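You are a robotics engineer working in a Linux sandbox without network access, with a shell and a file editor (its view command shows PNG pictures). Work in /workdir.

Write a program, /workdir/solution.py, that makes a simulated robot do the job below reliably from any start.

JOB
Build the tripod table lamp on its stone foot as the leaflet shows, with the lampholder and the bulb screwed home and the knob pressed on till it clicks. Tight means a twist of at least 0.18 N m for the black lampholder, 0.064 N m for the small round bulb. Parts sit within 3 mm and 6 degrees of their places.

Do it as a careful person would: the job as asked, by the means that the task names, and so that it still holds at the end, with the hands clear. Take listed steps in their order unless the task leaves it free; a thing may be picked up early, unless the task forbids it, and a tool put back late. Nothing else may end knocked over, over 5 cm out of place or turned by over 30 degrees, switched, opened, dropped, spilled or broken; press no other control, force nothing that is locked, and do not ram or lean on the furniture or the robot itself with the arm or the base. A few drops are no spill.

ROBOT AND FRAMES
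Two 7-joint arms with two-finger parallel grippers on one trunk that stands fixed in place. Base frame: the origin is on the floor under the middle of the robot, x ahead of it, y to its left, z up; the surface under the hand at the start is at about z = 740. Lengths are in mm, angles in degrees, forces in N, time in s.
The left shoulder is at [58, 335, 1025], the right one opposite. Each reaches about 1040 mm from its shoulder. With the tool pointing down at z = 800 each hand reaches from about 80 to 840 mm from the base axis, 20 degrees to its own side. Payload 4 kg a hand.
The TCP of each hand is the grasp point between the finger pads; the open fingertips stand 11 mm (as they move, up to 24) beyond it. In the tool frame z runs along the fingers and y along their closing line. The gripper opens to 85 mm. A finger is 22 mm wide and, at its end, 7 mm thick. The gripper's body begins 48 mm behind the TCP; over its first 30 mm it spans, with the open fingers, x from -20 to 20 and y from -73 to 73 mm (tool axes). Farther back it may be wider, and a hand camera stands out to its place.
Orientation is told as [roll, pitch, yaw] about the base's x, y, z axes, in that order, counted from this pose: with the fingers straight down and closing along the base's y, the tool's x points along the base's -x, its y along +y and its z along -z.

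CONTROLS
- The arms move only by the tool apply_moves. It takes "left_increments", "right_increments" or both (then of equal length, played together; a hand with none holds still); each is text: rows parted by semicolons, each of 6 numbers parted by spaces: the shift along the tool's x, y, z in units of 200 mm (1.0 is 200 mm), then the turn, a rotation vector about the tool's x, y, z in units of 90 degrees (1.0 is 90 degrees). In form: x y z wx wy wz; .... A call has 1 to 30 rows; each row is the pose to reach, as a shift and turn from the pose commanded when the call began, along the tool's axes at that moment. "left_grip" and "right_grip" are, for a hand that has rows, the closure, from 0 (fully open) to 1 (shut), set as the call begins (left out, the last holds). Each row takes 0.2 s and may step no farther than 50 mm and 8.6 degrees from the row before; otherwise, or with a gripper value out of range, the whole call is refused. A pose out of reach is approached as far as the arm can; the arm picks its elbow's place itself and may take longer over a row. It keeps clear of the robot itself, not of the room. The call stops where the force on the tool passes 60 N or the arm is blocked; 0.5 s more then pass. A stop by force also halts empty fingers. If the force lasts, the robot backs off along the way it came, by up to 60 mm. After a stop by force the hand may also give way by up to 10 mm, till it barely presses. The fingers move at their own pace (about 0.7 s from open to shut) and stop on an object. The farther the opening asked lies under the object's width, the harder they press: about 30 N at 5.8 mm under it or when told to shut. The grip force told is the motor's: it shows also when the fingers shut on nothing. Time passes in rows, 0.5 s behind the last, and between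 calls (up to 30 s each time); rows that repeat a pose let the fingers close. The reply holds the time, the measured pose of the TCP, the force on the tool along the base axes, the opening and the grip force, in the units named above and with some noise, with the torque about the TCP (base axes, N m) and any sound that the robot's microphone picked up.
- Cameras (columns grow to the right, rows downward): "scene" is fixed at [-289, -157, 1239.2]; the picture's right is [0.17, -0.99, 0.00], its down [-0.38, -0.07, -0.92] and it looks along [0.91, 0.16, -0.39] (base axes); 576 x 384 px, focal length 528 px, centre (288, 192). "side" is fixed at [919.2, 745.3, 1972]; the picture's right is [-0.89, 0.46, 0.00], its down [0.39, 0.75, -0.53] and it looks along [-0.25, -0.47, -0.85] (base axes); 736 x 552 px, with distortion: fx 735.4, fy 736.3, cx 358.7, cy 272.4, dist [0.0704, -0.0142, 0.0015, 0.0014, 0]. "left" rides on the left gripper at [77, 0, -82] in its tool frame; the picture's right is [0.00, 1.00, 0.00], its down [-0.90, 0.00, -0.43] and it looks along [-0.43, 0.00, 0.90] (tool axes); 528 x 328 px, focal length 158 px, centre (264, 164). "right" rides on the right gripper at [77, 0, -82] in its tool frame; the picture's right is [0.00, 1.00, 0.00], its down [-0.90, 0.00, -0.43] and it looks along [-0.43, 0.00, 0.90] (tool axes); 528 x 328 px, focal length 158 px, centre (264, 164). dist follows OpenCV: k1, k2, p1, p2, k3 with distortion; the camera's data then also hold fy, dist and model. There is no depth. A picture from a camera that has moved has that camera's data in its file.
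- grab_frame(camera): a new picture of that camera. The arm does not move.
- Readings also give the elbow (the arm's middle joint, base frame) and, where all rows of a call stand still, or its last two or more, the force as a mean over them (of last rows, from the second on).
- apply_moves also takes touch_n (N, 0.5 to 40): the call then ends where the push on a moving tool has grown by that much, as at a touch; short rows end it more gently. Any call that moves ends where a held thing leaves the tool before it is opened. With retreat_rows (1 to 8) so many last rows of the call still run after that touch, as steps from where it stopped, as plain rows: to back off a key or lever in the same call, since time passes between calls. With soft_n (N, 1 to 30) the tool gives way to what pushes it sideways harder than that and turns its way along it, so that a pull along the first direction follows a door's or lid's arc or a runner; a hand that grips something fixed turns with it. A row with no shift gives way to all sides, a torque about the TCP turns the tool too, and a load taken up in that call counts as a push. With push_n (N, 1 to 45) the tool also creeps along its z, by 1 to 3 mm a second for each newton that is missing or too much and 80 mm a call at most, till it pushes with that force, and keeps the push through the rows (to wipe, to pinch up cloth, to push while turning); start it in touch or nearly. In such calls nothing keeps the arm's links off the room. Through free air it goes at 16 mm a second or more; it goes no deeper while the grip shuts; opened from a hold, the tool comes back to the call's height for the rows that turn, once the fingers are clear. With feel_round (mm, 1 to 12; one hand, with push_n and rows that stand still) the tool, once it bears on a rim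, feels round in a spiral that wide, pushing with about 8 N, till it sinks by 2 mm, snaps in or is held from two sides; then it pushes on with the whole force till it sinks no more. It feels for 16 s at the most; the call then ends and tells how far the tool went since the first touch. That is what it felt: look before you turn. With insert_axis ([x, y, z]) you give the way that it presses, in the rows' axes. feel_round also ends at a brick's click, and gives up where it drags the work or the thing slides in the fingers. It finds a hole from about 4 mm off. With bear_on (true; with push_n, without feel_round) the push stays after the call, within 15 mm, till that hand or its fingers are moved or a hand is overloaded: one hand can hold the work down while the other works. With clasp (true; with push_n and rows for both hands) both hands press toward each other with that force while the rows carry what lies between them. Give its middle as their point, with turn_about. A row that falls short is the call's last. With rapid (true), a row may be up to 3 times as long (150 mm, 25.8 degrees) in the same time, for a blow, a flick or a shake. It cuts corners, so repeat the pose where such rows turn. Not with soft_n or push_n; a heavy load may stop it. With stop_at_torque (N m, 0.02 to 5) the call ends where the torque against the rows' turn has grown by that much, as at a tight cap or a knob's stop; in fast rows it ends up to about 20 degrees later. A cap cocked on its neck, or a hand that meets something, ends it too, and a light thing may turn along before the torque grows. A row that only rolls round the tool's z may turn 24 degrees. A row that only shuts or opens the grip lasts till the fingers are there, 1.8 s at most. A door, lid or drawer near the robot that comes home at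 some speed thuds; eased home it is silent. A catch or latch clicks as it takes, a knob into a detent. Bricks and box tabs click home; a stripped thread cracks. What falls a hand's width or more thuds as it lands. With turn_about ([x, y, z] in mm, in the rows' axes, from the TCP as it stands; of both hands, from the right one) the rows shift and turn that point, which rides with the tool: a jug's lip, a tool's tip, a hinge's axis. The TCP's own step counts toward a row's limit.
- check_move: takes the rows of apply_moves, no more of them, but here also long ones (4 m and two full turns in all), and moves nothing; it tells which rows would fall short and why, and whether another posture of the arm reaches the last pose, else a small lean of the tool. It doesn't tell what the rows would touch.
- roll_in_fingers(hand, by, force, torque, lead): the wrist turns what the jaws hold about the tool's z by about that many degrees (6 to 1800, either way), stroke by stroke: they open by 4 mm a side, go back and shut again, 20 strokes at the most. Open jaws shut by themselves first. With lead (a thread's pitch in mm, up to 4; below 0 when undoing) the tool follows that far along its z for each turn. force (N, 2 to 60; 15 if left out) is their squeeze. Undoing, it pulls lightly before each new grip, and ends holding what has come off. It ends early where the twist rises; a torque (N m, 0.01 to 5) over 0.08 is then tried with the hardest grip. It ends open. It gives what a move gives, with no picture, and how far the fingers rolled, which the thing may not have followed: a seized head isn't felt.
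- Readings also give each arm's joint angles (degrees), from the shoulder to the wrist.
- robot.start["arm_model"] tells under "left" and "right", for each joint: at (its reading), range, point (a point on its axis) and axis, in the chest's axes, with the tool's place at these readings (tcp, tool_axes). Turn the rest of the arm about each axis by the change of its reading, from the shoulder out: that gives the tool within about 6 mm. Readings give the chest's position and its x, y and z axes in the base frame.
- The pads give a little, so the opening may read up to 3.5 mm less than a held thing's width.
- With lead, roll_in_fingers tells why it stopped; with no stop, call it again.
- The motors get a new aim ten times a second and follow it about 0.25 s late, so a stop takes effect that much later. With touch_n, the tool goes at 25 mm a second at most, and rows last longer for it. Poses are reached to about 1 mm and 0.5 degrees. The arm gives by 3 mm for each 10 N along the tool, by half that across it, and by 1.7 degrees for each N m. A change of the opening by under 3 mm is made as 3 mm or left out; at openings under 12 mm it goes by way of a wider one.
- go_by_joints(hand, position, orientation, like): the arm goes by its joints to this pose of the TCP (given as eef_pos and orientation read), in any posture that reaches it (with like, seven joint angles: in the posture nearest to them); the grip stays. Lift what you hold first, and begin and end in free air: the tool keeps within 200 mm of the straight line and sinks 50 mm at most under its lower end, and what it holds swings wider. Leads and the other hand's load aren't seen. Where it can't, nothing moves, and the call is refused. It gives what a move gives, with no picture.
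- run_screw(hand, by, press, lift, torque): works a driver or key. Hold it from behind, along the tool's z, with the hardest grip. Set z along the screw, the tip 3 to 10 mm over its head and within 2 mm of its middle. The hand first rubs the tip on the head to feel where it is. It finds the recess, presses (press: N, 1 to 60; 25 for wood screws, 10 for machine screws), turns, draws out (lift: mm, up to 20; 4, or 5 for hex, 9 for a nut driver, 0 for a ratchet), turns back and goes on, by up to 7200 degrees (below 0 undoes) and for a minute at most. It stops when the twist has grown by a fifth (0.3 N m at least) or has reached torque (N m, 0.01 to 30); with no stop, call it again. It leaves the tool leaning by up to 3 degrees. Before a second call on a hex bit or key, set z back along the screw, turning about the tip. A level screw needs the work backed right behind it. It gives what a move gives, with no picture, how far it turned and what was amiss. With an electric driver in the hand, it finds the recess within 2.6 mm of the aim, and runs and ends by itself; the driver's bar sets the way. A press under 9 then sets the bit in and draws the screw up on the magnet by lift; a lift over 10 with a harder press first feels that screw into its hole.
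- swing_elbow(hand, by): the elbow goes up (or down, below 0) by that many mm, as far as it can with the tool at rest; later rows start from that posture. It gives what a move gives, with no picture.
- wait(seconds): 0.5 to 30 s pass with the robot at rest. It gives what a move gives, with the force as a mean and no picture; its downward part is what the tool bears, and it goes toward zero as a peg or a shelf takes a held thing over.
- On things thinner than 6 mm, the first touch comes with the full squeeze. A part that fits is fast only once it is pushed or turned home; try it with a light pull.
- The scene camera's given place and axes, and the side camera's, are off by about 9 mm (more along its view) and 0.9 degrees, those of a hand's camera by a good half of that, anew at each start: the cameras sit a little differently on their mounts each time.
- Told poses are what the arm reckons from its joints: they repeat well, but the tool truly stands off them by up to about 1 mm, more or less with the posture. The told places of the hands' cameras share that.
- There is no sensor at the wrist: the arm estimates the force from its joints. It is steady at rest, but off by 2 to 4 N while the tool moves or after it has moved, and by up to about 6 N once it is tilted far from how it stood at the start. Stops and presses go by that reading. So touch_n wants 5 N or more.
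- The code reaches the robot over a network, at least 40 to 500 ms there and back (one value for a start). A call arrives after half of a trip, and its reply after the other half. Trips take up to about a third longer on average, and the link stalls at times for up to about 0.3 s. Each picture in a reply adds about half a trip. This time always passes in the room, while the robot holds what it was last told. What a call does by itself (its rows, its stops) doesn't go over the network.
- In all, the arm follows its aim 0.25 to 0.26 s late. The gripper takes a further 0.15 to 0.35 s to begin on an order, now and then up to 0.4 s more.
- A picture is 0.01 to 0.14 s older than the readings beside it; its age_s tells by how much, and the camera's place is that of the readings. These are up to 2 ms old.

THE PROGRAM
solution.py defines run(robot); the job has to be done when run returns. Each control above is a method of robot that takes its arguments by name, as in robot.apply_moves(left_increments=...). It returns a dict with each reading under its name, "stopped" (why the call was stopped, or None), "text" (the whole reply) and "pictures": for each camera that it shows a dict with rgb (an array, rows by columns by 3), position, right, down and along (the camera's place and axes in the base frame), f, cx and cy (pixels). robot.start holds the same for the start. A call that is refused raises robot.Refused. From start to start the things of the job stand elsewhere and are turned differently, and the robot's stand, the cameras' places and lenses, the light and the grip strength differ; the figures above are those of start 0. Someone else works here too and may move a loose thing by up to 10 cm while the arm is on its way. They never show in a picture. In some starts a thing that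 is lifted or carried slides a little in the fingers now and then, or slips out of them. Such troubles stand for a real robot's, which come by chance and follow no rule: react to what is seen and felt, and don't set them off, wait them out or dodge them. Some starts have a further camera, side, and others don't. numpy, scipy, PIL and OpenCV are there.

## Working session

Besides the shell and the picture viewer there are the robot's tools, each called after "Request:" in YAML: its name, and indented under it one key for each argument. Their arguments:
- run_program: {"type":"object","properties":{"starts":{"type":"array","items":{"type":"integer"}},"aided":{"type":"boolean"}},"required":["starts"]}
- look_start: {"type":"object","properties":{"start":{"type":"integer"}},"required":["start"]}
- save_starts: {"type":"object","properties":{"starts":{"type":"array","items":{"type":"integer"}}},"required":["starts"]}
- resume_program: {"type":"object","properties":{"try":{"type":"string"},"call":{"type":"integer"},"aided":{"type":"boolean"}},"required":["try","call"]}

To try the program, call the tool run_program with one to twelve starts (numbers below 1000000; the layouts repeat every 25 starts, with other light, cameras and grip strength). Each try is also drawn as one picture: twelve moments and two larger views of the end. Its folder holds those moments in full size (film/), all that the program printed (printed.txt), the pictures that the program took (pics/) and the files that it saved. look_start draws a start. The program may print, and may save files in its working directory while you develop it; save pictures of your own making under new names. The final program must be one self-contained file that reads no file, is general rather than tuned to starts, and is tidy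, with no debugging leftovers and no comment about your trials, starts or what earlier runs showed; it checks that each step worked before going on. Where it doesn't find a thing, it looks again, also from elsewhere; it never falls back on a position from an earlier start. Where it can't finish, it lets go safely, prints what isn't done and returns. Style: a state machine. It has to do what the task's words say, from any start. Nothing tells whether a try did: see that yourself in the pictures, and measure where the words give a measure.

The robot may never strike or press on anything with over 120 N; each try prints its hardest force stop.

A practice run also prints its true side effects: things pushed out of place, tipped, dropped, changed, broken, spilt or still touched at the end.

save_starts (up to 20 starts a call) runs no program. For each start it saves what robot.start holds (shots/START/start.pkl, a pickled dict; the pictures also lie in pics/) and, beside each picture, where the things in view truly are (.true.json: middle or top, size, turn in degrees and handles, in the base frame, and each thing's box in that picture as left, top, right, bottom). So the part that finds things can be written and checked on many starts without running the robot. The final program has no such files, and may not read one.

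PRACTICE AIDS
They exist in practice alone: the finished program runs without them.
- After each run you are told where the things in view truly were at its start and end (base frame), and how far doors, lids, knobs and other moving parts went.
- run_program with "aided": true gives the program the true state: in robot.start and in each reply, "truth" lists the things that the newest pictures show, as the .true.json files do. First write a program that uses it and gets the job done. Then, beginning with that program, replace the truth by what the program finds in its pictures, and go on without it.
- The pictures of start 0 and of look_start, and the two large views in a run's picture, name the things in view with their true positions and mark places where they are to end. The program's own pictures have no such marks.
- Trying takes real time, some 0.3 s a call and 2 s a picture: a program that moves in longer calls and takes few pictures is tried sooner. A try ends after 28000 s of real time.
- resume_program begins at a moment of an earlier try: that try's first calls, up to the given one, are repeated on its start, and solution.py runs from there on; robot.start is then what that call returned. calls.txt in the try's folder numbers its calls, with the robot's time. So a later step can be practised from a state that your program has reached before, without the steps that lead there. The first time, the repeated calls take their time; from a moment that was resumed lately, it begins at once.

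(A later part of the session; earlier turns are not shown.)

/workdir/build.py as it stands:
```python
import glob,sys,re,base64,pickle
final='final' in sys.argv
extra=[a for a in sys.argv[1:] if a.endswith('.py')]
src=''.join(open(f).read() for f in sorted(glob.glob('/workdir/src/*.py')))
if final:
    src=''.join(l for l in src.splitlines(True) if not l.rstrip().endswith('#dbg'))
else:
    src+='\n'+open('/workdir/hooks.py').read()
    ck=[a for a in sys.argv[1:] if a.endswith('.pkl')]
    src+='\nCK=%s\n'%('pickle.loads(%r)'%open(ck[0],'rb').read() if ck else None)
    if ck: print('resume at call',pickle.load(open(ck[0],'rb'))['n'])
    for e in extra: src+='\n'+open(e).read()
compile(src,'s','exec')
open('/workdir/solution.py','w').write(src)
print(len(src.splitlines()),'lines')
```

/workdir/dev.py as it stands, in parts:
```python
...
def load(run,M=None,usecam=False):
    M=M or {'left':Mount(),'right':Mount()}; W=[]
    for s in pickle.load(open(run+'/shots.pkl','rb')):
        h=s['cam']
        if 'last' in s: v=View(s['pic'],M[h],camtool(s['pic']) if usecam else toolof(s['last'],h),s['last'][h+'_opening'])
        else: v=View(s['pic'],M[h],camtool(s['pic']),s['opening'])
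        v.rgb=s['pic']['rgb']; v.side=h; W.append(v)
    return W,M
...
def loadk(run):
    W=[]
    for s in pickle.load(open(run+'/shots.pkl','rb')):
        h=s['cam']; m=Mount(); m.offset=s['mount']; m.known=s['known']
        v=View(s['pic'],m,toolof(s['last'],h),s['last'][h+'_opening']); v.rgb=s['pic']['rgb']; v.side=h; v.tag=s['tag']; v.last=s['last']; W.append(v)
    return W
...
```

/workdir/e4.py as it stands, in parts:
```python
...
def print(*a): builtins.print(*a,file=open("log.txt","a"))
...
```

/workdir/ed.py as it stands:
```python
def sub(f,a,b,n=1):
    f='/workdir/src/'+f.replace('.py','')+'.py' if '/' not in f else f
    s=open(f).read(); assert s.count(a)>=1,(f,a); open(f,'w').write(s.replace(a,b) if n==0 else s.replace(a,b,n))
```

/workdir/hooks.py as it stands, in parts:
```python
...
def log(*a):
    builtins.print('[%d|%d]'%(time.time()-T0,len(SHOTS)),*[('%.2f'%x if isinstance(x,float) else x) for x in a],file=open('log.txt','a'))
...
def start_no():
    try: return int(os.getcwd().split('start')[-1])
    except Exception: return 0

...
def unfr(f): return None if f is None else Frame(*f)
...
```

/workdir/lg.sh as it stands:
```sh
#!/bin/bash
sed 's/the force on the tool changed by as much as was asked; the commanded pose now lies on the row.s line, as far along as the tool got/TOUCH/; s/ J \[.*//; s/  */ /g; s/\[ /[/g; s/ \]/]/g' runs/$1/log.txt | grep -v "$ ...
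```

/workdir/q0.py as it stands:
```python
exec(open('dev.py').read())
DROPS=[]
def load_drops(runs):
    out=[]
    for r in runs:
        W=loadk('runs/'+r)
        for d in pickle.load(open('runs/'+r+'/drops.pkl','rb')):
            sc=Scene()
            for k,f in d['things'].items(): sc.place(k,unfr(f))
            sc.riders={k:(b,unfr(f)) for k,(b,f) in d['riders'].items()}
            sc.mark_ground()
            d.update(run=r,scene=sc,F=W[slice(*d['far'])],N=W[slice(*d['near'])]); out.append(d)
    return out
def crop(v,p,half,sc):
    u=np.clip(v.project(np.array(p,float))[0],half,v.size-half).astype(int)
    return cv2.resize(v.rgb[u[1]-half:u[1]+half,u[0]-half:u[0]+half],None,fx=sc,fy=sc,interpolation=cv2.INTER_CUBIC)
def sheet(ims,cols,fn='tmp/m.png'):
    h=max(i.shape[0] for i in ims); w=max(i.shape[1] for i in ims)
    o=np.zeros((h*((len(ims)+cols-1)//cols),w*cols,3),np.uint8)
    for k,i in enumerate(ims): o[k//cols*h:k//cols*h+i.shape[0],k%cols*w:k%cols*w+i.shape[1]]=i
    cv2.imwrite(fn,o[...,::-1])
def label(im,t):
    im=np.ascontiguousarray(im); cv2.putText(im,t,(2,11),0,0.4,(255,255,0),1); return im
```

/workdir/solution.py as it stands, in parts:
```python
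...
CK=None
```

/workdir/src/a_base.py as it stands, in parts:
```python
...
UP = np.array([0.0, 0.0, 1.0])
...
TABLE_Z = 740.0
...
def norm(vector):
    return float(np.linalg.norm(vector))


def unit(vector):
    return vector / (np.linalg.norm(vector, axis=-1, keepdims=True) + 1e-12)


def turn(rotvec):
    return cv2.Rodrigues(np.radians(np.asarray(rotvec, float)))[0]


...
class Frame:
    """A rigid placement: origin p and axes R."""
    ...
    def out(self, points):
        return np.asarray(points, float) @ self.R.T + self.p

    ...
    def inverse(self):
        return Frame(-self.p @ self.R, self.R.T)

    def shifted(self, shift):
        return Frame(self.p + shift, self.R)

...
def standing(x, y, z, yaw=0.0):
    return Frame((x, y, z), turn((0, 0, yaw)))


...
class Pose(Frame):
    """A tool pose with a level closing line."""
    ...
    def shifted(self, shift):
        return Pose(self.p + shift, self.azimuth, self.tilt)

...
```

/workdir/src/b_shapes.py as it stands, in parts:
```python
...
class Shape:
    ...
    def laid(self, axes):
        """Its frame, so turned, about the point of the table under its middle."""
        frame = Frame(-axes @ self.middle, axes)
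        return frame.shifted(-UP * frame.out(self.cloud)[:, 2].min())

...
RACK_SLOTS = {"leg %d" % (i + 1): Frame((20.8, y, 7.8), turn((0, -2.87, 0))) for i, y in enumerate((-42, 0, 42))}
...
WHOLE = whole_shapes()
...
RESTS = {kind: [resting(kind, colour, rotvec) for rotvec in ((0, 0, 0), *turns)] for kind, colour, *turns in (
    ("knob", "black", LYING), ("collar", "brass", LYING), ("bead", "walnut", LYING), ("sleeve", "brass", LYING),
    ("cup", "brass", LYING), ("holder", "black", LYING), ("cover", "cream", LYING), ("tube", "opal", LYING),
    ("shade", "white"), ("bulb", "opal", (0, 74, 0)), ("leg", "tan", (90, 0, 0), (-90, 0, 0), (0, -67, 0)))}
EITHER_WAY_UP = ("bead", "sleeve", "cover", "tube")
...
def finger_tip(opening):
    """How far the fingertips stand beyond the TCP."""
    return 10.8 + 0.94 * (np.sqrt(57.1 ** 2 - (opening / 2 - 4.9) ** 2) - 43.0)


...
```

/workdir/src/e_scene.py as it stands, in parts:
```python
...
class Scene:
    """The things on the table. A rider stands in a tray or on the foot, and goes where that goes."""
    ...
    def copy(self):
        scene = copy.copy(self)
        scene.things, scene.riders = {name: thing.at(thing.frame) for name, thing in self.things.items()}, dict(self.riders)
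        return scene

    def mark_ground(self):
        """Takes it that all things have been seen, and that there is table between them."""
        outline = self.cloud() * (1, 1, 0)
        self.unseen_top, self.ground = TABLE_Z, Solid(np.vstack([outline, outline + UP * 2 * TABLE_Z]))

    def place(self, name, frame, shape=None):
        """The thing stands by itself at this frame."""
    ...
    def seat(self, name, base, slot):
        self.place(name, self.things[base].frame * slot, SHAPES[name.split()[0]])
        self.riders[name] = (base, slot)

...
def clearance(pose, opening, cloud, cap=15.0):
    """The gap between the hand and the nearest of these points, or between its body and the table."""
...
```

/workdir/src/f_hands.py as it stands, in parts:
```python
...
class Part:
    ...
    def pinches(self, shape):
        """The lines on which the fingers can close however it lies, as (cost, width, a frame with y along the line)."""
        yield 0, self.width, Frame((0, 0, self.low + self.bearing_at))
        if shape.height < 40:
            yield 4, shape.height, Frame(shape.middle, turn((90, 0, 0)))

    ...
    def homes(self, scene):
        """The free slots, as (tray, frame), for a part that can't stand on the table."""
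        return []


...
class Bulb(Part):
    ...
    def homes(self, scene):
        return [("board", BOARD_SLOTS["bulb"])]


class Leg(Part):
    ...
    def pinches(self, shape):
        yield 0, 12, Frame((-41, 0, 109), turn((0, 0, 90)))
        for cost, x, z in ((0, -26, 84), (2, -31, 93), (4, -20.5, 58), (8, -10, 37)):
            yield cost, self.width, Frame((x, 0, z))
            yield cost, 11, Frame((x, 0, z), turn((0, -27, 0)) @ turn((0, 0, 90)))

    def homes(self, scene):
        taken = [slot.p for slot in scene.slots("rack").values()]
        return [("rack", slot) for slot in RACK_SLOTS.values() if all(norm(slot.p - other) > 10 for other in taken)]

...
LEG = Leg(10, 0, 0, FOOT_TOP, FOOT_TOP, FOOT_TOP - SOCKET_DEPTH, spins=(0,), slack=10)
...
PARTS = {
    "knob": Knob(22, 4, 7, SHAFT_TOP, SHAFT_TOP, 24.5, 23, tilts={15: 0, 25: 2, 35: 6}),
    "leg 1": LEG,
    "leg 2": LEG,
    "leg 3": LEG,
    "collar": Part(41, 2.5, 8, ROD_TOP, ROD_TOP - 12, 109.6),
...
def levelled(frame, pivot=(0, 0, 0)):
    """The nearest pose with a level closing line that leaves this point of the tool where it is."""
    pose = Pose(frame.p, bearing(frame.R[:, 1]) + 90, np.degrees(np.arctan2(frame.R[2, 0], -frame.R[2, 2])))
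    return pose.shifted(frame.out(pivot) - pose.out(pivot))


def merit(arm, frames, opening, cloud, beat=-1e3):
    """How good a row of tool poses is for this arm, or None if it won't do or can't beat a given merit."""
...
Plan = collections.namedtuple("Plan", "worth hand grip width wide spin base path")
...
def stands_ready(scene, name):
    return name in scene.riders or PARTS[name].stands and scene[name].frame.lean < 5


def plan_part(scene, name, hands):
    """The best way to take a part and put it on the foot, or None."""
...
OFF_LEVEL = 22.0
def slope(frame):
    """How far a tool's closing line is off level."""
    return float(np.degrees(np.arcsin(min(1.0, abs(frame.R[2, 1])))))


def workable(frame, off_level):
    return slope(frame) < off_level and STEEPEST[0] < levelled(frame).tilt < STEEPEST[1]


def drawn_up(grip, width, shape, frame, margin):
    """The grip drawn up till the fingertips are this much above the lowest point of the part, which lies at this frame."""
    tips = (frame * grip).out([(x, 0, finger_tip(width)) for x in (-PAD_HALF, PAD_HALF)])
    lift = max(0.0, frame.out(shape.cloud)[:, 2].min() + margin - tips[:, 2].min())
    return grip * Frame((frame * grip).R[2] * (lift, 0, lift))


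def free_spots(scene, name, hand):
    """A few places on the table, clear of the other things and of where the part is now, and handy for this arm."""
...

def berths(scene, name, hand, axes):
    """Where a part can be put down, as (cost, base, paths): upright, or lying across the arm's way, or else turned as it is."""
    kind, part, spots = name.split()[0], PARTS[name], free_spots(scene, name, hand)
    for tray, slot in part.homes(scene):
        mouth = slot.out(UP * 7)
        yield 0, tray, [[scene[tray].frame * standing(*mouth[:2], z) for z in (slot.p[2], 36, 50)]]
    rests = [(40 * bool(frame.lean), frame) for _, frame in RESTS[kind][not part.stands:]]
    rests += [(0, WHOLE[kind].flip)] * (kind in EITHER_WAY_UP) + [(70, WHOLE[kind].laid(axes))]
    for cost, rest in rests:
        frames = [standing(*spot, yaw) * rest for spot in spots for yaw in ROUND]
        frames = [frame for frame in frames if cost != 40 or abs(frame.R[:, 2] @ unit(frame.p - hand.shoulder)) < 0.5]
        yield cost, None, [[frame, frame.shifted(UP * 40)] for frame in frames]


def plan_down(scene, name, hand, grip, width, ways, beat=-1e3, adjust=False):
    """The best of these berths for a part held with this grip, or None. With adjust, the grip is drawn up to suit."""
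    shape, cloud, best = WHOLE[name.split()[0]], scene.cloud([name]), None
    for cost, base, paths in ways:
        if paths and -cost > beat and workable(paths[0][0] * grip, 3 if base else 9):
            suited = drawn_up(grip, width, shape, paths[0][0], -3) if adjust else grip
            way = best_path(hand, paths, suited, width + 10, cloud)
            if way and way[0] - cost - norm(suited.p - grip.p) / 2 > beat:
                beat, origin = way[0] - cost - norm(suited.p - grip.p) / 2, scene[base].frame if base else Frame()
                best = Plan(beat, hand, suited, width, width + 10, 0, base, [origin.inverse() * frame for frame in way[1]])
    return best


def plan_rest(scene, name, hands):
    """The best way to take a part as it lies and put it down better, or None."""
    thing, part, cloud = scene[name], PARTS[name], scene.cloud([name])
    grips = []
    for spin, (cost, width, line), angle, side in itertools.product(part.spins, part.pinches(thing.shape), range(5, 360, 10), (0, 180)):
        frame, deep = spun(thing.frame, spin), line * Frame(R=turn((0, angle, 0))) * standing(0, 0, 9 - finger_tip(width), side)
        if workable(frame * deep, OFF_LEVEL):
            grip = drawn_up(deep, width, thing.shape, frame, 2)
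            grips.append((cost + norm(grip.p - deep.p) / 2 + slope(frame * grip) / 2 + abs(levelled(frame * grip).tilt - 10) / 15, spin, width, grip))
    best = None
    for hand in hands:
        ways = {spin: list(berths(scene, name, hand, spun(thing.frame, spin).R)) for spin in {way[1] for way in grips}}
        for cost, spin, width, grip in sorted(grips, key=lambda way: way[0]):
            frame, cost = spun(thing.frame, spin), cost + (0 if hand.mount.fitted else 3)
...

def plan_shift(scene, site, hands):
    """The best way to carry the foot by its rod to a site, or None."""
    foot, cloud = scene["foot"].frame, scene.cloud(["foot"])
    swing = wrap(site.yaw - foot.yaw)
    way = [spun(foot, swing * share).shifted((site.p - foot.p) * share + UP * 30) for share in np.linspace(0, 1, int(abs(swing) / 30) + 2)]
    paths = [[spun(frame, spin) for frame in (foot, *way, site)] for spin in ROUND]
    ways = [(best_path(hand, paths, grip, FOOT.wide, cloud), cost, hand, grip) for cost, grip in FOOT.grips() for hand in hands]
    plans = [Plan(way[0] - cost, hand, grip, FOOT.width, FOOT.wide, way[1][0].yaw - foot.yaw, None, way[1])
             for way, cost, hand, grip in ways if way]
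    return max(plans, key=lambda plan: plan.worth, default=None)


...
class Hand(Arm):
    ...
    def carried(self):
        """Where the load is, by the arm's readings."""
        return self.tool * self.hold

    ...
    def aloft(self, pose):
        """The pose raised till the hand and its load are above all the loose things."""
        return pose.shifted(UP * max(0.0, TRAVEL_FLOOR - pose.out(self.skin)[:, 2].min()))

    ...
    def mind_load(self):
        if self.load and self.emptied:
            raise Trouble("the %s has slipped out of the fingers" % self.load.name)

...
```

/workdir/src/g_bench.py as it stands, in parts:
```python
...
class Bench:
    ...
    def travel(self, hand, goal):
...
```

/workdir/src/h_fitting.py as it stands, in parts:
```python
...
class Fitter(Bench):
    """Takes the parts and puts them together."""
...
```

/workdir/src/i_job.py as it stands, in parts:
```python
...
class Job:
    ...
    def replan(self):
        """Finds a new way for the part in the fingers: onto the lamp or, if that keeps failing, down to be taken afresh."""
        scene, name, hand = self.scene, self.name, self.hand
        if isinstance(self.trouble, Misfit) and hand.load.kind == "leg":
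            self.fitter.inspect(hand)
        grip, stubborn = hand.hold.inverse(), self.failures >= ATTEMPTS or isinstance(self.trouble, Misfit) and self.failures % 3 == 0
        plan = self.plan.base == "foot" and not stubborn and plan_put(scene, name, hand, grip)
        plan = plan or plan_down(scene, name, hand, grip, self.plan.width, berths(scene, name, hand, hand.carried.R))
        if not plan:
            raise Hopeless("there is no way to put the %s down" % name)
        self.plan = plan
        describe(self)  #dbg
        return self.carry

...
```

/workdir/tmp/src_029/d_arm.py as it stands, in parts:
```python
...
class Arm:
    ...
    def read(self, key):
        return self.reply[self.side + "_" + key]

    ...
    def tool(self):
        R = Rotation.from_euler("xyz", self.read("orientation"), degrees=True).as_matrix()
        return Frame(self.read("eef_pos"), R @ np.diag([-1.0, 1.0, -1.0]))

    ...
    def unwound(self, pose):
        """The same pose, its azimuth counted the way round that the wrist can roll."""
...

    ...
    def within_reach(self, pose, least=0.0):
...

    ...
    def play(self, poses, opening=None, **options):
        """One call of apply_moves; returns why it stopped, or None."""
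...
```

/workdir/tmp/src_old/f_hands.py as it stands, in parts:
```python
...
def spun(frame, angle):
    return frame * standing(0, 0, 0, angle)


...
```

```bash
cd /workdir; cp -r src tmp/src_031; cat > e50.py <<'EOF'
from ed import sub
import re
s=open('/workdir/src/f_hands.py').read()
a=s.index('def berths('); b=s.index('def plan_shift(')
new='''def berths(scene, name, hand, axes):
    """Where a part can be put down, as (cost, base, paths): ready for use and at no cost, or lying, or turned as it is."""
    kind, part, spots = name.split()[0], PARTS[name], free_spots(scene, name, hand)
    for tray, slot in part.homes(scene):
        mouth = scene[tray].frame.out(slot.out(UP * 7))
        yield 0, tray, [[standing(*mouth[:2], TABLE_Z + z, (scene[tray].frame * slot).yaw) for z in (slot.p[2], 36, 50)]]
    rests = [(30 * bool(frame.lean), frame) for _, frame in RESTS[kind][not part.stands:]]
    for cost, rest in rests + [(0, WHOLE[kind].flip)] * (kind in EITHER_WAY_UP) + [(45, WHOLE[kind].laid(axes))]:
        yield cost, None, [[standing(*spot, yaw).shifted(UP * z) * rest for z in (0, 40)] for spot in spots for yaw in range(0, 360, 20)]


class Prospects:
    """The merit of the step that would follow if a part were put down here or there."""

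    def __init__(self, scene, name, hands):
        self.scene, self.name, self.hands, self.known = scene, name, hands, {}
        self.shape = WHOLE[name.split()[0]]

    def key(self, frame):
        return tuple(np.round(frame.out([(0, 0, 0), (0, 0, 50), self.shape.middle]), -1).ravel())

    def at_most(self, frame):
        return self.known.get(self.key(frame), 0.0)

    def worth(self, base, frame):
        if self.key(frame) not in self.known:
            scene, name = self.scene.copy(), self.name
            scene.place(name, frame * self.shape.flip if name in EITHER_WAY_UP and frame.lean > 135 else frame, self.shape)
            if base:
                scene.seat(name, base, scene[base].frame.inverse() * frame)
            plan = plan_part(scene, name, self.hands) if stands_ready(scene, name) else plan_rest(scene, name, self.hands, True)
            self.known[self.key(frame)] = plan.worth if plan else -50.0 if stands_ready(scene, name) else -90.0
        return self.known[self.key(frame)]


def plan_down(scene, take, name, ways, prospects=None, beat=-1e3, fixed=False):
    """Adds the best of these berths to the plan for taking a part, or gives None. Unless fixed, the grip is drawn up to suit."""
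    shape, cloud, best = WHOLE[name.split()[0]], scene.cloud([name]), None
    for cost, base, paths in ways:
        if paths and take.worth - cost > beat and workable(paths[0][0] * take.grip, 3 if base else 9):
            grip = take.grip if fixed else drawn_up(take.grip, take.width, shape, paths[0][0], -3)
            so_far, origin = take.worth - cost - norm(grip.p - take.grip.p) / 2, scene[base].frame if base else Frame()
            for path in paths:
                needed = beat + 0.5 - so_far - (prospects.at_most(path[0]) if prospects else 0)
                worth = merit(take.hand, [frame * grip for frame in path], take.wide, cloud, needed) if needed < 0 else None
                if worth is not None and worth > needed:
                    worth += so_far + (prospects.worth(base, path[0]) if prospects else 0)
                    if worth > beat:
                        beat, best = worth, take._replace(worth=worth, grip=grip, base=base, path=[origin.inverse() * frame for frame in path])
    return best


def pickups(thing, part):
    """The grips on a part as it lies, as (cost, width, spin, grip); the cheapest first."""
    grips = []
    for cost, width, spin, line in part.pinches(thing.shape):
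        frame = spun(thing.frame, spin)
        for angle, side in itertools.product(range(5, 360, 10), (0, 180)) if slope(frame * line) < OFF_LEVEL else ():
            deep = line * Frame(R=turn((0, angle, 0))) * standing(0, 0, 9 - finger_tip(width), side)
            if workable(frame * deep, OFF_LEVEL):
                grip = drawn_up(deep, width, thing.shape, frame, 2)
                awkward = norm(grip.p - deep.p) / 2 + slope(frame * grip) / 2 + abs(levelled(frame * grip).tilt - 10) / 15
                grips.append((cost + awkward, width, spin, grip))
    return sorted(grips, key=lambda way: way[0])


def plan_rest(scene, name, hands, last=False):
    """The best way to take a part as it lies and put it down better, or None. With last, it has to be ready for use then."""
    thing, cloud, best = scene[name], scene.cloud([name]), None
    grips, prospects = pickups(thing, PARTS[name]), None if last else Prospects(scene, name, hands)
    ways = {(hand, spin): list(berths(scene, name, hand, spun(thing.frame, spin).R)) for hand in hands for spin in {way[2] for way in grips}}
    for final, (cost, width, spin, grip), hand in itertools.product((True, False)[:2 - last], grips, hands):
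        frame, cost, beat = spun(thing.frame, spin), cost + (0 if hand.mount.fitted else 3), best.worth if best else -1e3
        useful = [(price, base, paths) for price, base, paths in ways[hand, spin]
                  if paths and final == (not price) and -price - cost > beat and workable(paths[0][0] * grip, 9)]
        take = merit(hand, [frame.shifted(UP * z) * grip for z in (0, 35)], width + 9, cloud, beat + cost) if useful else None
        if take is not None and clearance(frame * grip, width + 4, thing.cloud) > 0:
            best = plan_down(scene, Plan(take - cost, hand, grip, width, width + 9, spin, None, None), name, useful, prospects, beat) or best
    return best


'''
open('/workdir/src/f_hands.py','w').write(s[:a]+new+s[b:])
sub('f_hands','''as (cost, width, a frame with y along the line)."""
        yield 0, self.width, Frame((0, 0, self.low + self.bearing_at))
        if shape.height < 40:
            yield 4, shape.height, Frame(shape.middle, turn((90, 0, 0)))''','''as (cost, width, the part's spin, a frame with y along the line)."""
        for spin in self.spins:
            yield 0, self.width, spin, Frame((0, 0, self.low + self.bearing_at))
        if shape.height < 40:
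            yield 4, shape.height, 0, Frame(shape.middle, turn((90, 0, 0)))''')
sub('f_hands','''        yield 0, 12, Frame((-41, 0, 109), turn((0, 0, 90)))''','''        yield 0, 12, 0, Frame((-41, 0, 109), turn((0, 0, 90)))''')
sub('f_hands','''            yield cost, self.width, Frame((x, 0, z))
            yield cost, 11, Frame(''','''            yield cost, self.width, 0, Frame((x, 0, z))
            yield cost, 11, 0, Frame(''')
sub('f_hands','''        return [("rack", slot) for slot in RACK_SLOTS.values() if all(norm(slot.p - other) > 10 for other in taken)]''',
'''        return [("rack", standing(20.45, slot.p[1], 0, yaw) * standing(-20.45, -slot.p[1], 0) * slot)
                for slot in RACK_SLOTS.values() for yaw in (0, 180) if all(norm(slot.p - other) > 10 for other in taken)]''')
sub('i_job','''        plan = plan or plan_down(scene, name, hand, grip, self.plan.width, berths(scene, name, hand, hand.carried.R))''',
'''        plan = plan or plan_down(scene, self.plan._replace(grip=grip), name, berths(scene, name, hand, hand.carried.R), fixed=True)''')
EOF
python3 e50.py; timeout 570 python3 q5.py 026_start135,026_start141 0
```

```text
026_start135 knob L90 gap22: [l w-16 None L0 pick-24 put65 wd22 1s] -> -7
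026_start135 knob L180 gap4: NONE(2s)
026_start135 leg 1 L90 gap21: [l w-50 None L90 pick4 put4 wd12 6s] [l w-23 rack L0 pick55 put-35 wd12 0s] -> -9
026_start135 leg 1 L90 gap12: [l w-48 None L90 pick-5 put-5 wd12 4s] [l w-15 rack L0 pick55 put-34 wd12 0s] -> -3
026_start135 leg 1 L67 gap3: [l w-29 rack L0 pick-32 put35 wd10 0s] -> -9
026_start135 leg 2 L90 gap15: [l w-51 None L90 pick-14 put-14 wd12 7s] [l w-19 rack L0 pick55 put-35 wd12 0s] -> -6
026_start135 leg 2 L90 gap14: [l w-48 None L90 pick5 put5 wd12 7s] [l w-15 rack L0 pick55 put-34 wd12 0s] -> -3
026_start135 leg 2 L67 gap27: [l w-18 rack L0 pick42 put-24 wd10 0s] -> -3
026_start135 leg 3 L90 gap40: [l w-50 None L90 pick-4 put-4 wd12 7s] [l w-30 rack L0 pick55 put-35 wd12 1s] -> -17
026_start135 leg 3 L90 gap11: [l w-53 None L90 pick5 put5 wd11 8s] [l w-31 rack L0 pick55 put-34 wd12 1s] -> -18
026_start135 leg 3 L67 gap28: [l w-27 rack L0 pick-32 put35 wd10 1s] -> -17
026_start135 collar L90 gap26: [l w-14 None L0 pick-24 put65 wd41 1s] -> -3
026_start135 collar L179 gap93: [l w-51 None L90 pick-25 put65 wd41 21s] [l w-11 None L0 pick-24 put65 wd41 1s] -> -3
026_start135 bead L90 gap13: [l w-50 None L90 pick5 put5 wd16 31s] [l w-18 None L0 pick-24 put65 wd26 4s] -> -8
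026_start135 bead L90 gap32: [l w-21 None L0 pick-24 put65 wd26 2s] -> -8
026_start135 sleeve L90 gap32: [l w-51 None L90 pick5 put5 wd15 38s] [l w-18 None L0 pick-24 put65 wd15 2s] -> -7
026_start135 cup L90 gap41: [l w-15 None L0 pick-24 put65 wd62 1s] -> -3
026_start135 cup L180 gap60: [l w-52 None L90 pick-25 put65 wd62 26s] [l w-12 None L0 pick-35 put54 wd62 1s] -> -2
026_start135 holder L90 gap10: NONE(1s)
026_start135 holder L180 gap16: [l w-62 None L90 pick-25 put65 wd26 15s] [l w-12 None L0 pick-24 put65 wd26 1s] -> -2
026_start135 cover L90 gap11: NONE(1s)
026_start135 bulb L74 gap10: NONE(1s)
026_start135 tube L90 gap20: [l w-9 None L0 pick-24 put65 wd56 1s] -> -1
026_start135 shade L180 gap5: [l w-141 None L180 pick4 put4 wd62 1s] [l w-141 None L180 pick4 put4 wd62 1s] [l w-141 None L180 pick4 put4 wd62 1s] [l w-141 None L180 pick4 put4 wd62 1s]
026_start141 knob L90 gap15: [l w-53 None L90 pick5 put5 wd14 61s] [l w-18 None L0 pick54 put-35 wd22 2s] -> -6
026_start141 knob L180 gap12: [r w-75 None L90 pick-35 put55 wd22 23s] [l w-23 None L0 pick-35 put54 wd22 1s] -> -6
026_start141 leg 1 L90 gap15: [r w-64 None L90 pick5 put5 wd12 12s] [l w-31 rack L0 pick55 put-35 wd12 0s] -> -4
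026_start141 leg 1 L90 gap36: [l w-53 None L90 pick5 put5 wd12 11s] [l w-24 rack L0 pick55 put-34 wd12 0s] -> -4
026_start141 leg 1 L67 gap56: [l w-40 None L67 pick12 put12 wd10 7s] [l w-8 rack L0 pick31 put-35 wd10 0s] -> -4
026_start141 leg 2 L90 gap6: [l w-65 None L90 pick4 put4 wd12 15s] [l w-34 rack L0 pick55 put-35 wd12 0s] -> -4
026_start141 leg 2 L90 gap38: [r w-53 None L90 pick5 put5 wd12 15s] [l w-24 rack L0 pick-35 put55 wd12 0s] -> -7
026_start141 leg 2 L67 gap11: [l w-18 rack L0 pick31 put-35 wd10 1s] -> -4
026_start141 leg 3 L90 gap35: [l w-55 None L90 pick4 put4 wd12 8s] [l w-40 rack L0 pick55 put-35 wd12 1s] -> -18
026_start141 leg 3 L90 gap12: [l w-57 None L90 pick5 put5 wd11 11s] [l w-39 rack L0 pick-35 put54 wd12 1s] -> -22
026_start141 leg 3 L67 gap22: [l w-24 rack L0 pick31 put-35 wd10 1s] -> -18
026_start141 collar L90 gap3: [l w-50 None L90 pick14 put14 wd15 44s] [l w-10 None L0 pick55 put-35 wd41 1s] -> -1
026_start141 collar L179 gap12: [l w-140 None L179 pick5 put5 wd41 10s] [l w-59 None L90 pick-35 put55 wd41 25s] [l w-15 None L0 pick-35 put54 wd41 1s] -> -1
026_start141 bead L90 gap14: [l w-52 None L90 pick5 put5 wd16 61s] [l w-20 None L0 pick-35 put54 wd26 5s] -> -7
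```

```bash
cd /workdir; python3 - <<'EOF'
from ed import sub
sub('g_bench','''and off.lean < 8:''','''and off.lean < 8 and (part is not LEG or abs(off.yaw) < 15):''')
EOF
cat > x10.py <<'EOF'
ORDER=list(PARTS); NO=start_no(); RNG=np.random.default_rng(NO)
DROP={n for i,n in enumerate(ORDER) if (i-NO)%3==0}; DOUBT={n for i,n in enumerate(ORDER) if (i-NO)%3==1}
if CK: DROP=DOUBT=set()
_aim=Fitter.aim
def aim(s,name,plan):
    if plan.base=='foot' and name in DROP:
        DROP.discard(name); h=plan.hand; g=h.aim; f=s.scene['foot'].frame.p
        q=g.p+(f-g.p)*RNG.uniform(0.0,0.8)+np.r_[RNG.uniform(-50,50,2),0]
        s.travel(h,h.aloft(h.within_reach(h.unwound(Pose(np.r_[q[:2],g.p[2]],g.azimuth,g.tilt)),5)))
        way=unit((f-g.p)*(1,1,0))*RNG.uniform(0,20)
        h.play([h.within_reach(h.aim.shifted(way*k)) for k in (1,2,3)],min(85,plan.width+8)); h.play([h.aim],0); log('DROP',name,h.tool.p); h.mind_load()
    _aim(s,name,plan)
Fitter.aim=aim
_sip=Fitter.seen_in_place
def sip(s,name,hand):
    ok=_sip(s,name,hand)
    if name in DOUBT: DOUBT.discard(name); log('DOUBT',name); return False
    return ok
Fitter.seen_in_place=sip
EOF
python3 build.py x10.py
```

```text
2552 lines
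```

Request:
run_program:
  starts: [150,151]
  aided: true

```text
start 150: the program ran to its end; ended at 2749 s after 954 calls; force stops 0; side effects: none; picture: runs/032_start150/film.png
truly, at the start (base frame, mm): stone lamp foot middle [647.0, -27.0, 825.0], turned 134.0 degrees; oak lamp leg middle [672.0, 154.0, 804.0], turned -130.0 degrees; oak lamp leg middle [704.0, 127.0, 804.0], turned -130.0 degrees; oak lamp leg middle [736.0, 100.0, 804.0], turned -130.0 degrees; brass leg collar middle [569.0, 122.0, 748.0], turned -51.0 degrees; walnut bead middle [405.0, -7.0, 766.0], turned -134.0 degrees; brass neck sleeve middle [364.0, -50.0, 766.0], turned -134.0 degrees; brass lamp cup middle [772.0, 346.0, 746.0], turned -39.0 degrees; cream cover sleeve middle [451.0, -51.0, 774.0], turned -134.0 degrees; opal diffuser tube middle [671.0, 270.0, 786.0], turned -114.0 degrees; navy lampshade middle [548.0, -312.0, 787.0], turned 121.0 degrees; black lampholder middle [410.0, -94.0, 775.0], turned -134.0 degrees; small round bulb middle [368.0, -138.0, 779.0], turned -134.0 degrees; black dimmer knob middle [322.0, -93.0, 766.0], turned -134.0 degrees; lamp fittings board middle [387.0, -72.0, 753.0], turned -134.0 degrees; lamp leaflet middle [863.0, -148.0, 873.0], turned -142.0 degrees
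truly, at the end (base frame, mm): stone lamp foot middle [620.0, -14.0, 825.0], turned 79.0 degrees; oak lamp leg middle [591.0, -8.0, 805.0], turned 168.0 degrees; oak lamp leg middle [630.0, -43.0, 805.0], turned -71.0 degrees; oak lamp leg middle [785.0, 149.0, 762.0], turned -149.0 degrees; brass leg collar middle [569.0, 122.0, 748.0], turned -51.0 degrees; walnut bead middle [405.0, -7.0, 766.0], turned -134.0 degrees; brass neck sleeve middle [363.0, -50.0, 766.0], turned -134.0 degrees; brass lamp cup middle [772.0, 346.0, 746.0], turned -39.0 degrees; cream cover sleeve middle [451.0, -51.0, 774.0], turned -134.0 degrees; opal diffuser tube middle [671.0, 270.0, 786.0], turned -114.0 degrees; navy lampshade middle [548.0, -312.0, 787.0], turned 121.0 degrees; black lampholder middle [415.0, -98.0, 775.0], turned -138.0 degrees; small round bulb middle [368.0, -138.0, 779.0], turned -134.0 degrees; black dimmer knob middle [666.0, -23.0, 771.0], turned -69.0 degrees
Not done: leg 3, collar, bead, sleeve, cup, holder, cover, bulb, tube, shade (the leg 3 is nowhere to be seen).

start 151: the program ran to its end; ended at 2656 s after 965 calls; force stops 0; side effects: none; picture: runs/032_start151/film.png
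truly, at the start (base frame, mm): stone lamp foot middle [727.0, -220.0, 825.0], turned -123.0 degrees; oak lamp leg middle [649.0, 18.0, 804.0], turned -142.0 degrees; oak lamp leg middle [675.0, -15.0, 804.0], turned -142.0 degrees; oak lamp leg middle [701.0, -48.0, 804.0], turned -142.0 degrees; brass leg collar middle [800.0, 80.0, 748.0], turned -91.0 degrees; walnut bead middle [407.0, -138.0, 766.0], turned -129.0 degrees; brass neck sleeve middle [369.0, -184.0, 766.0], turned -129.0 degrees; brass lamp cup middle [598.0, -82.0, 746.0], turned 47.0 degrees; cream cover sleeve middle [457.0, -178.0, 774.0], turned -129.0 degrees; opal diffuser tube middle [703.0, 136.0, 786.0], turned -127.0 degrees; navy lampshade middle [546.0, -372.0, 787.0], turned -120.0 degrees; black lampholder middle [419.0, -225.0, 775.0], turned -129.0 degrees; small round bulb middle [381.0, -271.0, 779.0], turned -129.0 degrees; black dimmer knob middle [331.0, -231.0, 766.0], turned -129.0 degrees; lamp fittings board middle [394.0, -204.0, 753.0], turned -129.0 degrees; leg rack middle [673.0, -17.0, 751.0], turned -142.0 degrees
truly, at the end (base frame, mm): stone lamp foot middle [627.0, -231.0, 825.0], turned -148.0 degrees; oak lamp leg middle [764.0, 3.0, 758.0], turned -81.0 degrees; oak lamp leg middle [675.0, -15.0, 804.0], turned -142.0 degrees; oak lamp leg middle [701.0, -48.0, 804.0], turned -142.0 degrees; brass leg collar middle [801.0, 80.0, 748.0], turned -91.0 degrees; walnut bead middle [407.0, -138.0, 766.0], turned -129.0 degrees; brass neck sleeve middle [369.0, -184.0, 766.0], turned -129.0 degrees; brass lamp cup middle [598.0, -82.0, 746.0], turned 47.0 degrees; cream cover sleeve middle [457.0, -178.0, 774.0], turned -129.0 degrees; opal diffuser tube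 middle [703.0, 136.0, 786.0], turned -127.0 degrees; navy lampshade middle [546.0, -372.0, 787.0], turned -120.0 degrees; black lampholder middle [419.0, -225.0, 775.0], turned -129.0 degrees; small round bulb middle [381.0, -271.0, 779.0], turned -129.0 degrees; black dimmer knob middle [602.0, -191.0, 771.0], turned 122.0 degrees
Not done: leg 1, leg 2, leg 3, collar, bead, sleeve, cup, holder, cover, bulb, tube, shade (the leg 1 is nowhere to be seen).
```

```bash
cd /workdir; ./lg.sh 032_start150 "confirm\|offset\|cal \|find\|site\|overview\|mount\|shaft" 170 | sed -n 1,75p
```

```text
[292|18] grasp foot op 7.30 off [-0.34 -0.38 0.13] [0.01 0.1 -0.02]
[312|20] ===== knob right 15.00 0.00 -12.26
[337|22] grasp knob op 22.10 off [0.05 -0.23 -0.07] [-0.13 0.1 0.11]
[340|23] track knob [0.27 -0.07] turn -0.6 under [0.04 -0.04 0.11] margin 0.1 
[345|23] DROP knob [388. -60.7 970.]
[345|23] TROUBLE the knob has slipped out of the fingers
[360|26] glimpse knob 1.70 [412.01 -99.94 799.1] 0.00
[388|30] examine knob 1.79 [363.61 -75.34 765.1] lean 0.0 axis [0. 0. 1.]
[388|30] true [364. -76. 766.] tilt 0 yaw -73.00 err [-0.39 0.66 -0.9]
[388|30] ends [16.47 14.35]
[388|30] ===== knob right 15.00 0.00 -12.62
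[402|32] grasp knob op 22.10 off [-0.11 0.04 0.09] [0.1 0.1 0.]
[405|33] track knob [0.03 0.17] turn -0.4 under [0.04 -0.13 -0.19] margin 0.0 
[419|35] track knob [0.7 -0.3] turn -0.8 under [-0.06 0.17 0.43] margin 0.1 
[427|35] try knob level 24.1 off [0.85 -0.07] F [0.9 -1. 2.9]
[433|35] pressed right p [666. -19.9 804.3] d [1.17 0.24 24.93] F [-12.3 -6.8 34.2] op 0.00 g 23.50 stop None ['heard: snap']
[437|36] check knob [-0.32 -0.55 -1.84] [0.63 1.14 0.] 0.94 17
[438|36] ===== leg 1 left 25.00 180.00 -9.86
[458|38] grasp leg 1 op 9.90 off [-0.11 0.2 0.3] [0.01 0.23 -0.02]
[461|39] track leg 1 [0.2 -0.3] turn 0.0 under [0.05 0.06 0.35] margin 0.0 
[467|40] neighbour holder 0.33 15
[467|40] TROUBLE the holder is not where it was
[495|43] glimpse holder 1.91 [415.88 -97.27 775.] 0.00
[510|45] track end on [-2.58 3.95] 1.62 10.52
[510|45] TROUBLE the leg 1 has slid in the fingers
[527|46] inspect 0.61 [-1.95 0.04] 3.34
[529|47] track leg 1 [0.2 -0.4] turn 0.1 under [0.34 0. 0.3] margin 0.0 
[546|49] track leg 1 [-0.63 0.62] turn 0.4 under [0.27 -0.06 -0.95] margin 0.2 
[558|49] try leg 1 level 9.5 off [0. -0.35] F [-1.6 1.5 1.2]
[562|50] check leg 1 [0.13 -0.06 -1.] [0.04 0.25 -0.42] 0.89 37
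[562|50] DOUBT leg 1
[586|54] examine leg 1 1.62 [591.32 -7.06 805.] lean 0.0 axis [0. 0. 1.]
[586|54] true [591. -8. 805.] tilt 0 yaw 168.00 err [0.32 0.94 0.]
[586|54] ends [26.2 19.61]
[586|54] seated leg 1 foot [0.22 0.1 0.] 0.00
[586|54] ===== leg 2 right 25.00 180.00 -12.20
[604|56] grasp leg 2 op 9.90 off [0.18 0.56 0.09] [0.22 0.13 0.44]
[607|57] track leg 2 [0.35 -1.23] turn -1.6 under [-1.79 -2.16 2.02] margin 3.3 
[620|59] track leg 2 [-0.65 0.6] turn 0.3 under [-0.04 0.11 -0.91] margin 0.0 
[629|59] try leg 2 level 7.8 off [-0.37 0.56] F [1.6 1.7 2.4]
[633|60] check leg 2 [-0.04 -0.09 -1.58] [0.08 -0.32 -0.08] 0.89 38
[633|60] ===== leg 3 left -15.00 0.00 -14.74
[650|62] grasp leg 3 op 9.90 off [0.37 0.27 0.07] [0.12 -0.03 -0.36]
[653|63] track leg 3 [-0.1 0.1] turn 0.1 under [-0.03 -0.04 -0.03] margin 0.1 
[658|63] DROP leg 3 [679.3 75.9 1036.1]
[658|63] TROUBLE the leg 3 has slipped out of the fingers
[676|66] glimpse leg 3 1.69 [783.3 149.06 748.92] 67.00
[708|70] examine leg 3 1.07 [769.35 142.22 765.5] lean 73.1 axis [0.86 0.42 0.29]
[708|70] true [785. 149. 762.] tilt 126 yaw -149.00 err [-15.65 -6.78 3.5]
[726|73] glimpse leg 3 1.86 [784.33 152.57 748.92] 67.00
[759|77] examine leg 3 1.18 [768.01 141.56 766.16] lean 73.9 axis [0.86 0.43 0.28]
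[759|77] true [785. 149. 762.] tilt 126 yaw -149.00 err [-16.99 -7.44 4.16]
[775|80] glimpse leg 3 1.51 [800.63 149.87 745.] 90.00
[808|84] examine leg 3 1.17 [766.26 140.75 766.36] lean 72.9 axis [0.86 0.42 0.29]
[808|84] true [785. 149. 762.] tilt 126 yaw -149.00 err [-18.74 -8.25 4.36]
[808|84] glimpse leg 3 1.37 [603.1 -46.4 770.92] 67.00
[841|88] examine leg 3 0.77 [613.71 -40.38 770.92] lean 67.0 axis [0.69 -0.61 0.39]
[841|88] true [630. -43. 805.] tilt 0 yaw -71.00 err [-16.29 2.62 -34.08]
[858|91] glimpse leg 3 1.47 [800.18 160.26 748.92] 67.00
[893|95] examine leg 3 1.26 [768.55 141.77 765.67] lean 73.7 axis [0.86 0.43 0.28]
[893|95] true [785. 149. 762.] tilt 126 yaw -149.00 err [-16.45 -7.23 3.67]
[911|98] glimpse leg 3 1.70 [798.71 155.95 748.92] 67.00
[944|102] examine leg 3 1.24 [762.87 139.27 766.94] lean 73.8 axis [0.86 0.43 0.28]
[944|102] true [785. 149. 762.] tilt 126 yaw -149.00 err [-22.13 -9.73 4.94]
[944|102] TROUBLE the leg 3 is nowhere to be seen
[972|106] examine leg 3 0.94 [725.08 120.28 770.92] lean 67.0 axis [-0.81 -0.43 0.39]
[972|106] true [785. 149. 762.] tilt 126 yaw -149.00 err [-59.92 -28.72 8.92]
[990|109] glimpse leg 3 1.69 [798.64 156.17 748.92] 67.00
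[1023|113] examine leg 3 1.27 [767.1 141.18 765.91] lean 73.2 axis [0.86 0.42 0.29]
[1023|113] true [785. 149. 762.] tilt 126 yaw -149.00 err [-17.9 -7.82 3.91]
[1041|116] glimpse leg 3 1.81 [783.91 152.34 748.92] 67.00
[1075|120] examine leg 3 1.26 [766.87 140.98 766.24] lean 73.7 axis [0.86 0.43 0.28]
[1075|120] true [785. 149. 762.] tilt 126 yaw -149.00 err [-18.13 -8.02 4.24]
[1094|123] glimpse leg 3 1.52 [801.43 150.07 745.] 90.00
[1129|127] examine leg 3 1.17 [767.72 141.46 765.67] lean 73.5 axis [0.86 0.42 0.28]
```

```bash
cd /workdir; ./lg.sh 032_start151 "confirm\|offset\|cal \|find\|site\|overview\|mount\|shaft" 170 | sed -n 1,40p
```

```text
[170|11] grasp foot op 7.50 off [0.09 0.04 -0.34] [-0.01 -0.1 -0.2]
[191|13] ===== knob right 15.00 0.00 -12.09
[205|15] grasp knob op 21.80 off [0.14 0.09 0.16] [-0.08 -0.1 -0.06]
[209|16] track knob [0.5 -0.18] turn -0.6 under [-0.03 0.09 0.26] margin 0.1 
[225|18] track knob [0.53 -0.3] turn -0.6 under [0.14 0. 0.39] margin 0.0 
[234|18] try knob level 23.5 off [0.07 0.59] F [1.1 -1.6 -1.1]
[242|18] pressed right p [603.9 -190.9 804.4] d [-0.46 1.08 0.] F [-1.6 -2. 2.1] op 0.00 g 27.70 stop stopped in row 20 (right hand): TOUCH ['heard: snap']
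[246|19] check knob [-0.68 0.43 -1.06] [-0.37 1.06 0.] 1.00 17
[246|19] ===== leg 1 right 25.00 180.00 -10.56
[256|21] grasp leg 1 op 9.90 off [-0.52 -0.04 0.02] [0.08 0.03 0.29]
[259|22] track leg 1 [-0.2 0.3] turn 0.0 under [-0.06 -0.05 -0.35] margin 0.2 
[265|22] DROP leg 1 [622.8 -99.4 1035.5]
[265|22] TROUBLE the leg 1 has slipped out of the fingers
[285|25] glimpse leg 1 1.72 [764.26 1.51 745.] 90.00
[316|29] examine leg 1 1.40 [759.58 5.41 748.92] lean 67.0 axis [-0.83 -0.4 0.39]
[316|29] true [764. 3. 758.] tilt 101 yaw -81.00 err [-4.42 2.41 -9.08]
[316|29] glimpse leg 1 1.44 [731.26 -22.73 770.92] 67.00
[348|33] examine leg 1 1.39 [759.99 7.85 745.] lean 90.0 axis [-1. -0.04 0.]
[348|33] true [764. 3. 758.] tilt 101 yaw -81.00 err [-4.01 4.85 -13.]
[366|36] glimpse leg 1 1.81 [760.91 7.98 745.] 90.00
[398|40] examine leg 1 1.39 [759.78 4.64 748.92] lean 67.0 axis [-0.82 -0.42 0.39]
[398|40] true [764. 3. 758.] tilt 101 yaw -81.00 err [-4.22 1.64 -9.08]
[416|43] glimpse leg 1 1.62 [762.7 -4.38 748.92] 67.00
[446|47] examine leg 1 1.35 [760.11 7.72 745.] lean 90.0 axis [1. 0.05 0.]
[446|47] true [764. 3. 758.] tilt 101 yaw -81.00 err [-3.89 4.72 -13.]
[446|47] glimpse leg 1 1.55 [710.47 -10.49 770.92] 67.00
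[478|51] examine leg 1 1.41 [759.85 4.68 751.23] lean 97.0 axis [0.99 0.09 -0.12]
[478|51] true [764. 3. 758.] tilt 101 yaw -81.00 err [-4.15 1.68 -6.77]
[496|54] glimpse leg 1 1.38 [670.76 -22.16 829.35] 90.00
[524|58] examine leg 1 0.95 [712.82 -17.28 766.79] lean 65.9 axis [0.91 0.11 0.41]
[524|58] true [701. -48. 804.] tilt 3 yaw -142.00 err [11.82 30.72 -37.21]
[524|58] glimpse leg 1 1.36 [773.89 15.41 748.92] 67.00
[554|62] examine leg 1 1.37 [759.38 4.92 751.63] lean 96.4 axis [0.99 0.09 -0.11]
[554|62] true [764. 3. 758.] tilt 101 yaw -81.00 err [-4.62 1.92 -6.37]
[572|65] glimpse leg 1 1.67 [763.52 1.36 745.] 90.00
[600|69] examine leg 1 1.41 [760.25 6.66 745.] lean 90.0 axis [-1. -0.06 0.]
[600|69] true [764. 3. 758.] tilt 101 yaw -81.00 err [-3.75 3.66 -13.]
[600|69] glimpse leg 1 1.35 [740.43 -14.05 769.55] 67.00
[632|73] examine leg 1 1.39 [760.2 7.09 745.] lean 90.0 axis [-1. -0.05 0.]
[632|73] true [764. 3. 758.] tilt 101 yaw -81.00 err [-3.8 4.09 -13.]
```

```bash
cd /workdir; cat > q6.py <<'EOF'
exec(open('q0.py').read())
def looks(run):
    W=loadk('runs/'+run); out=[]
    for d in pickle.load(open('runs/'+run+'/looks.pkl','rb')):
        if d['shots'][1]>len(W): continue
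        sc=Scene()
        for k,f in d['things'].items(): sc.place(k,unfr(f))
        sc.riders={k:(b,unfr(f)) for k,(b,f) in d['riders'].items()}; sc.mark_ground()
        d.update(scene=sc,N=W[slice(*d['shots'])],run=run,W=W); out.append(d)
    return out
if __name__=='__main__':
    ims=[]
    for run,k in eval(sys.argv[1]):
        d=looks(run)[k]; print(d['name'],d['true'])
        for v in d['N']: ims.append(crop(v,d['true']['centre'],80,2.6))
    sheet(ims,4)
EOF
python3 q6.py "[('032_start150',2),('032_start151',0)]"
```

```text
leg 3 {'name': 'oak lamp leg', 'centre': [785.0, 149.0, 762.0], 'size': [53.0, 10.0, 114.0], 'yaw': -149.0, 'tilt': 126, 'foot_top_z': [707.0, 817.0]}
leg 1 {'name': 'oak lamp leg', 'centre': [764.0, 3.0, 758.0], 'size': [53.0, 10.0, 114.0], 'yaw': -81.0, 'tilt': 101, 'foot_top_z': [740.0, 776.0]}
```

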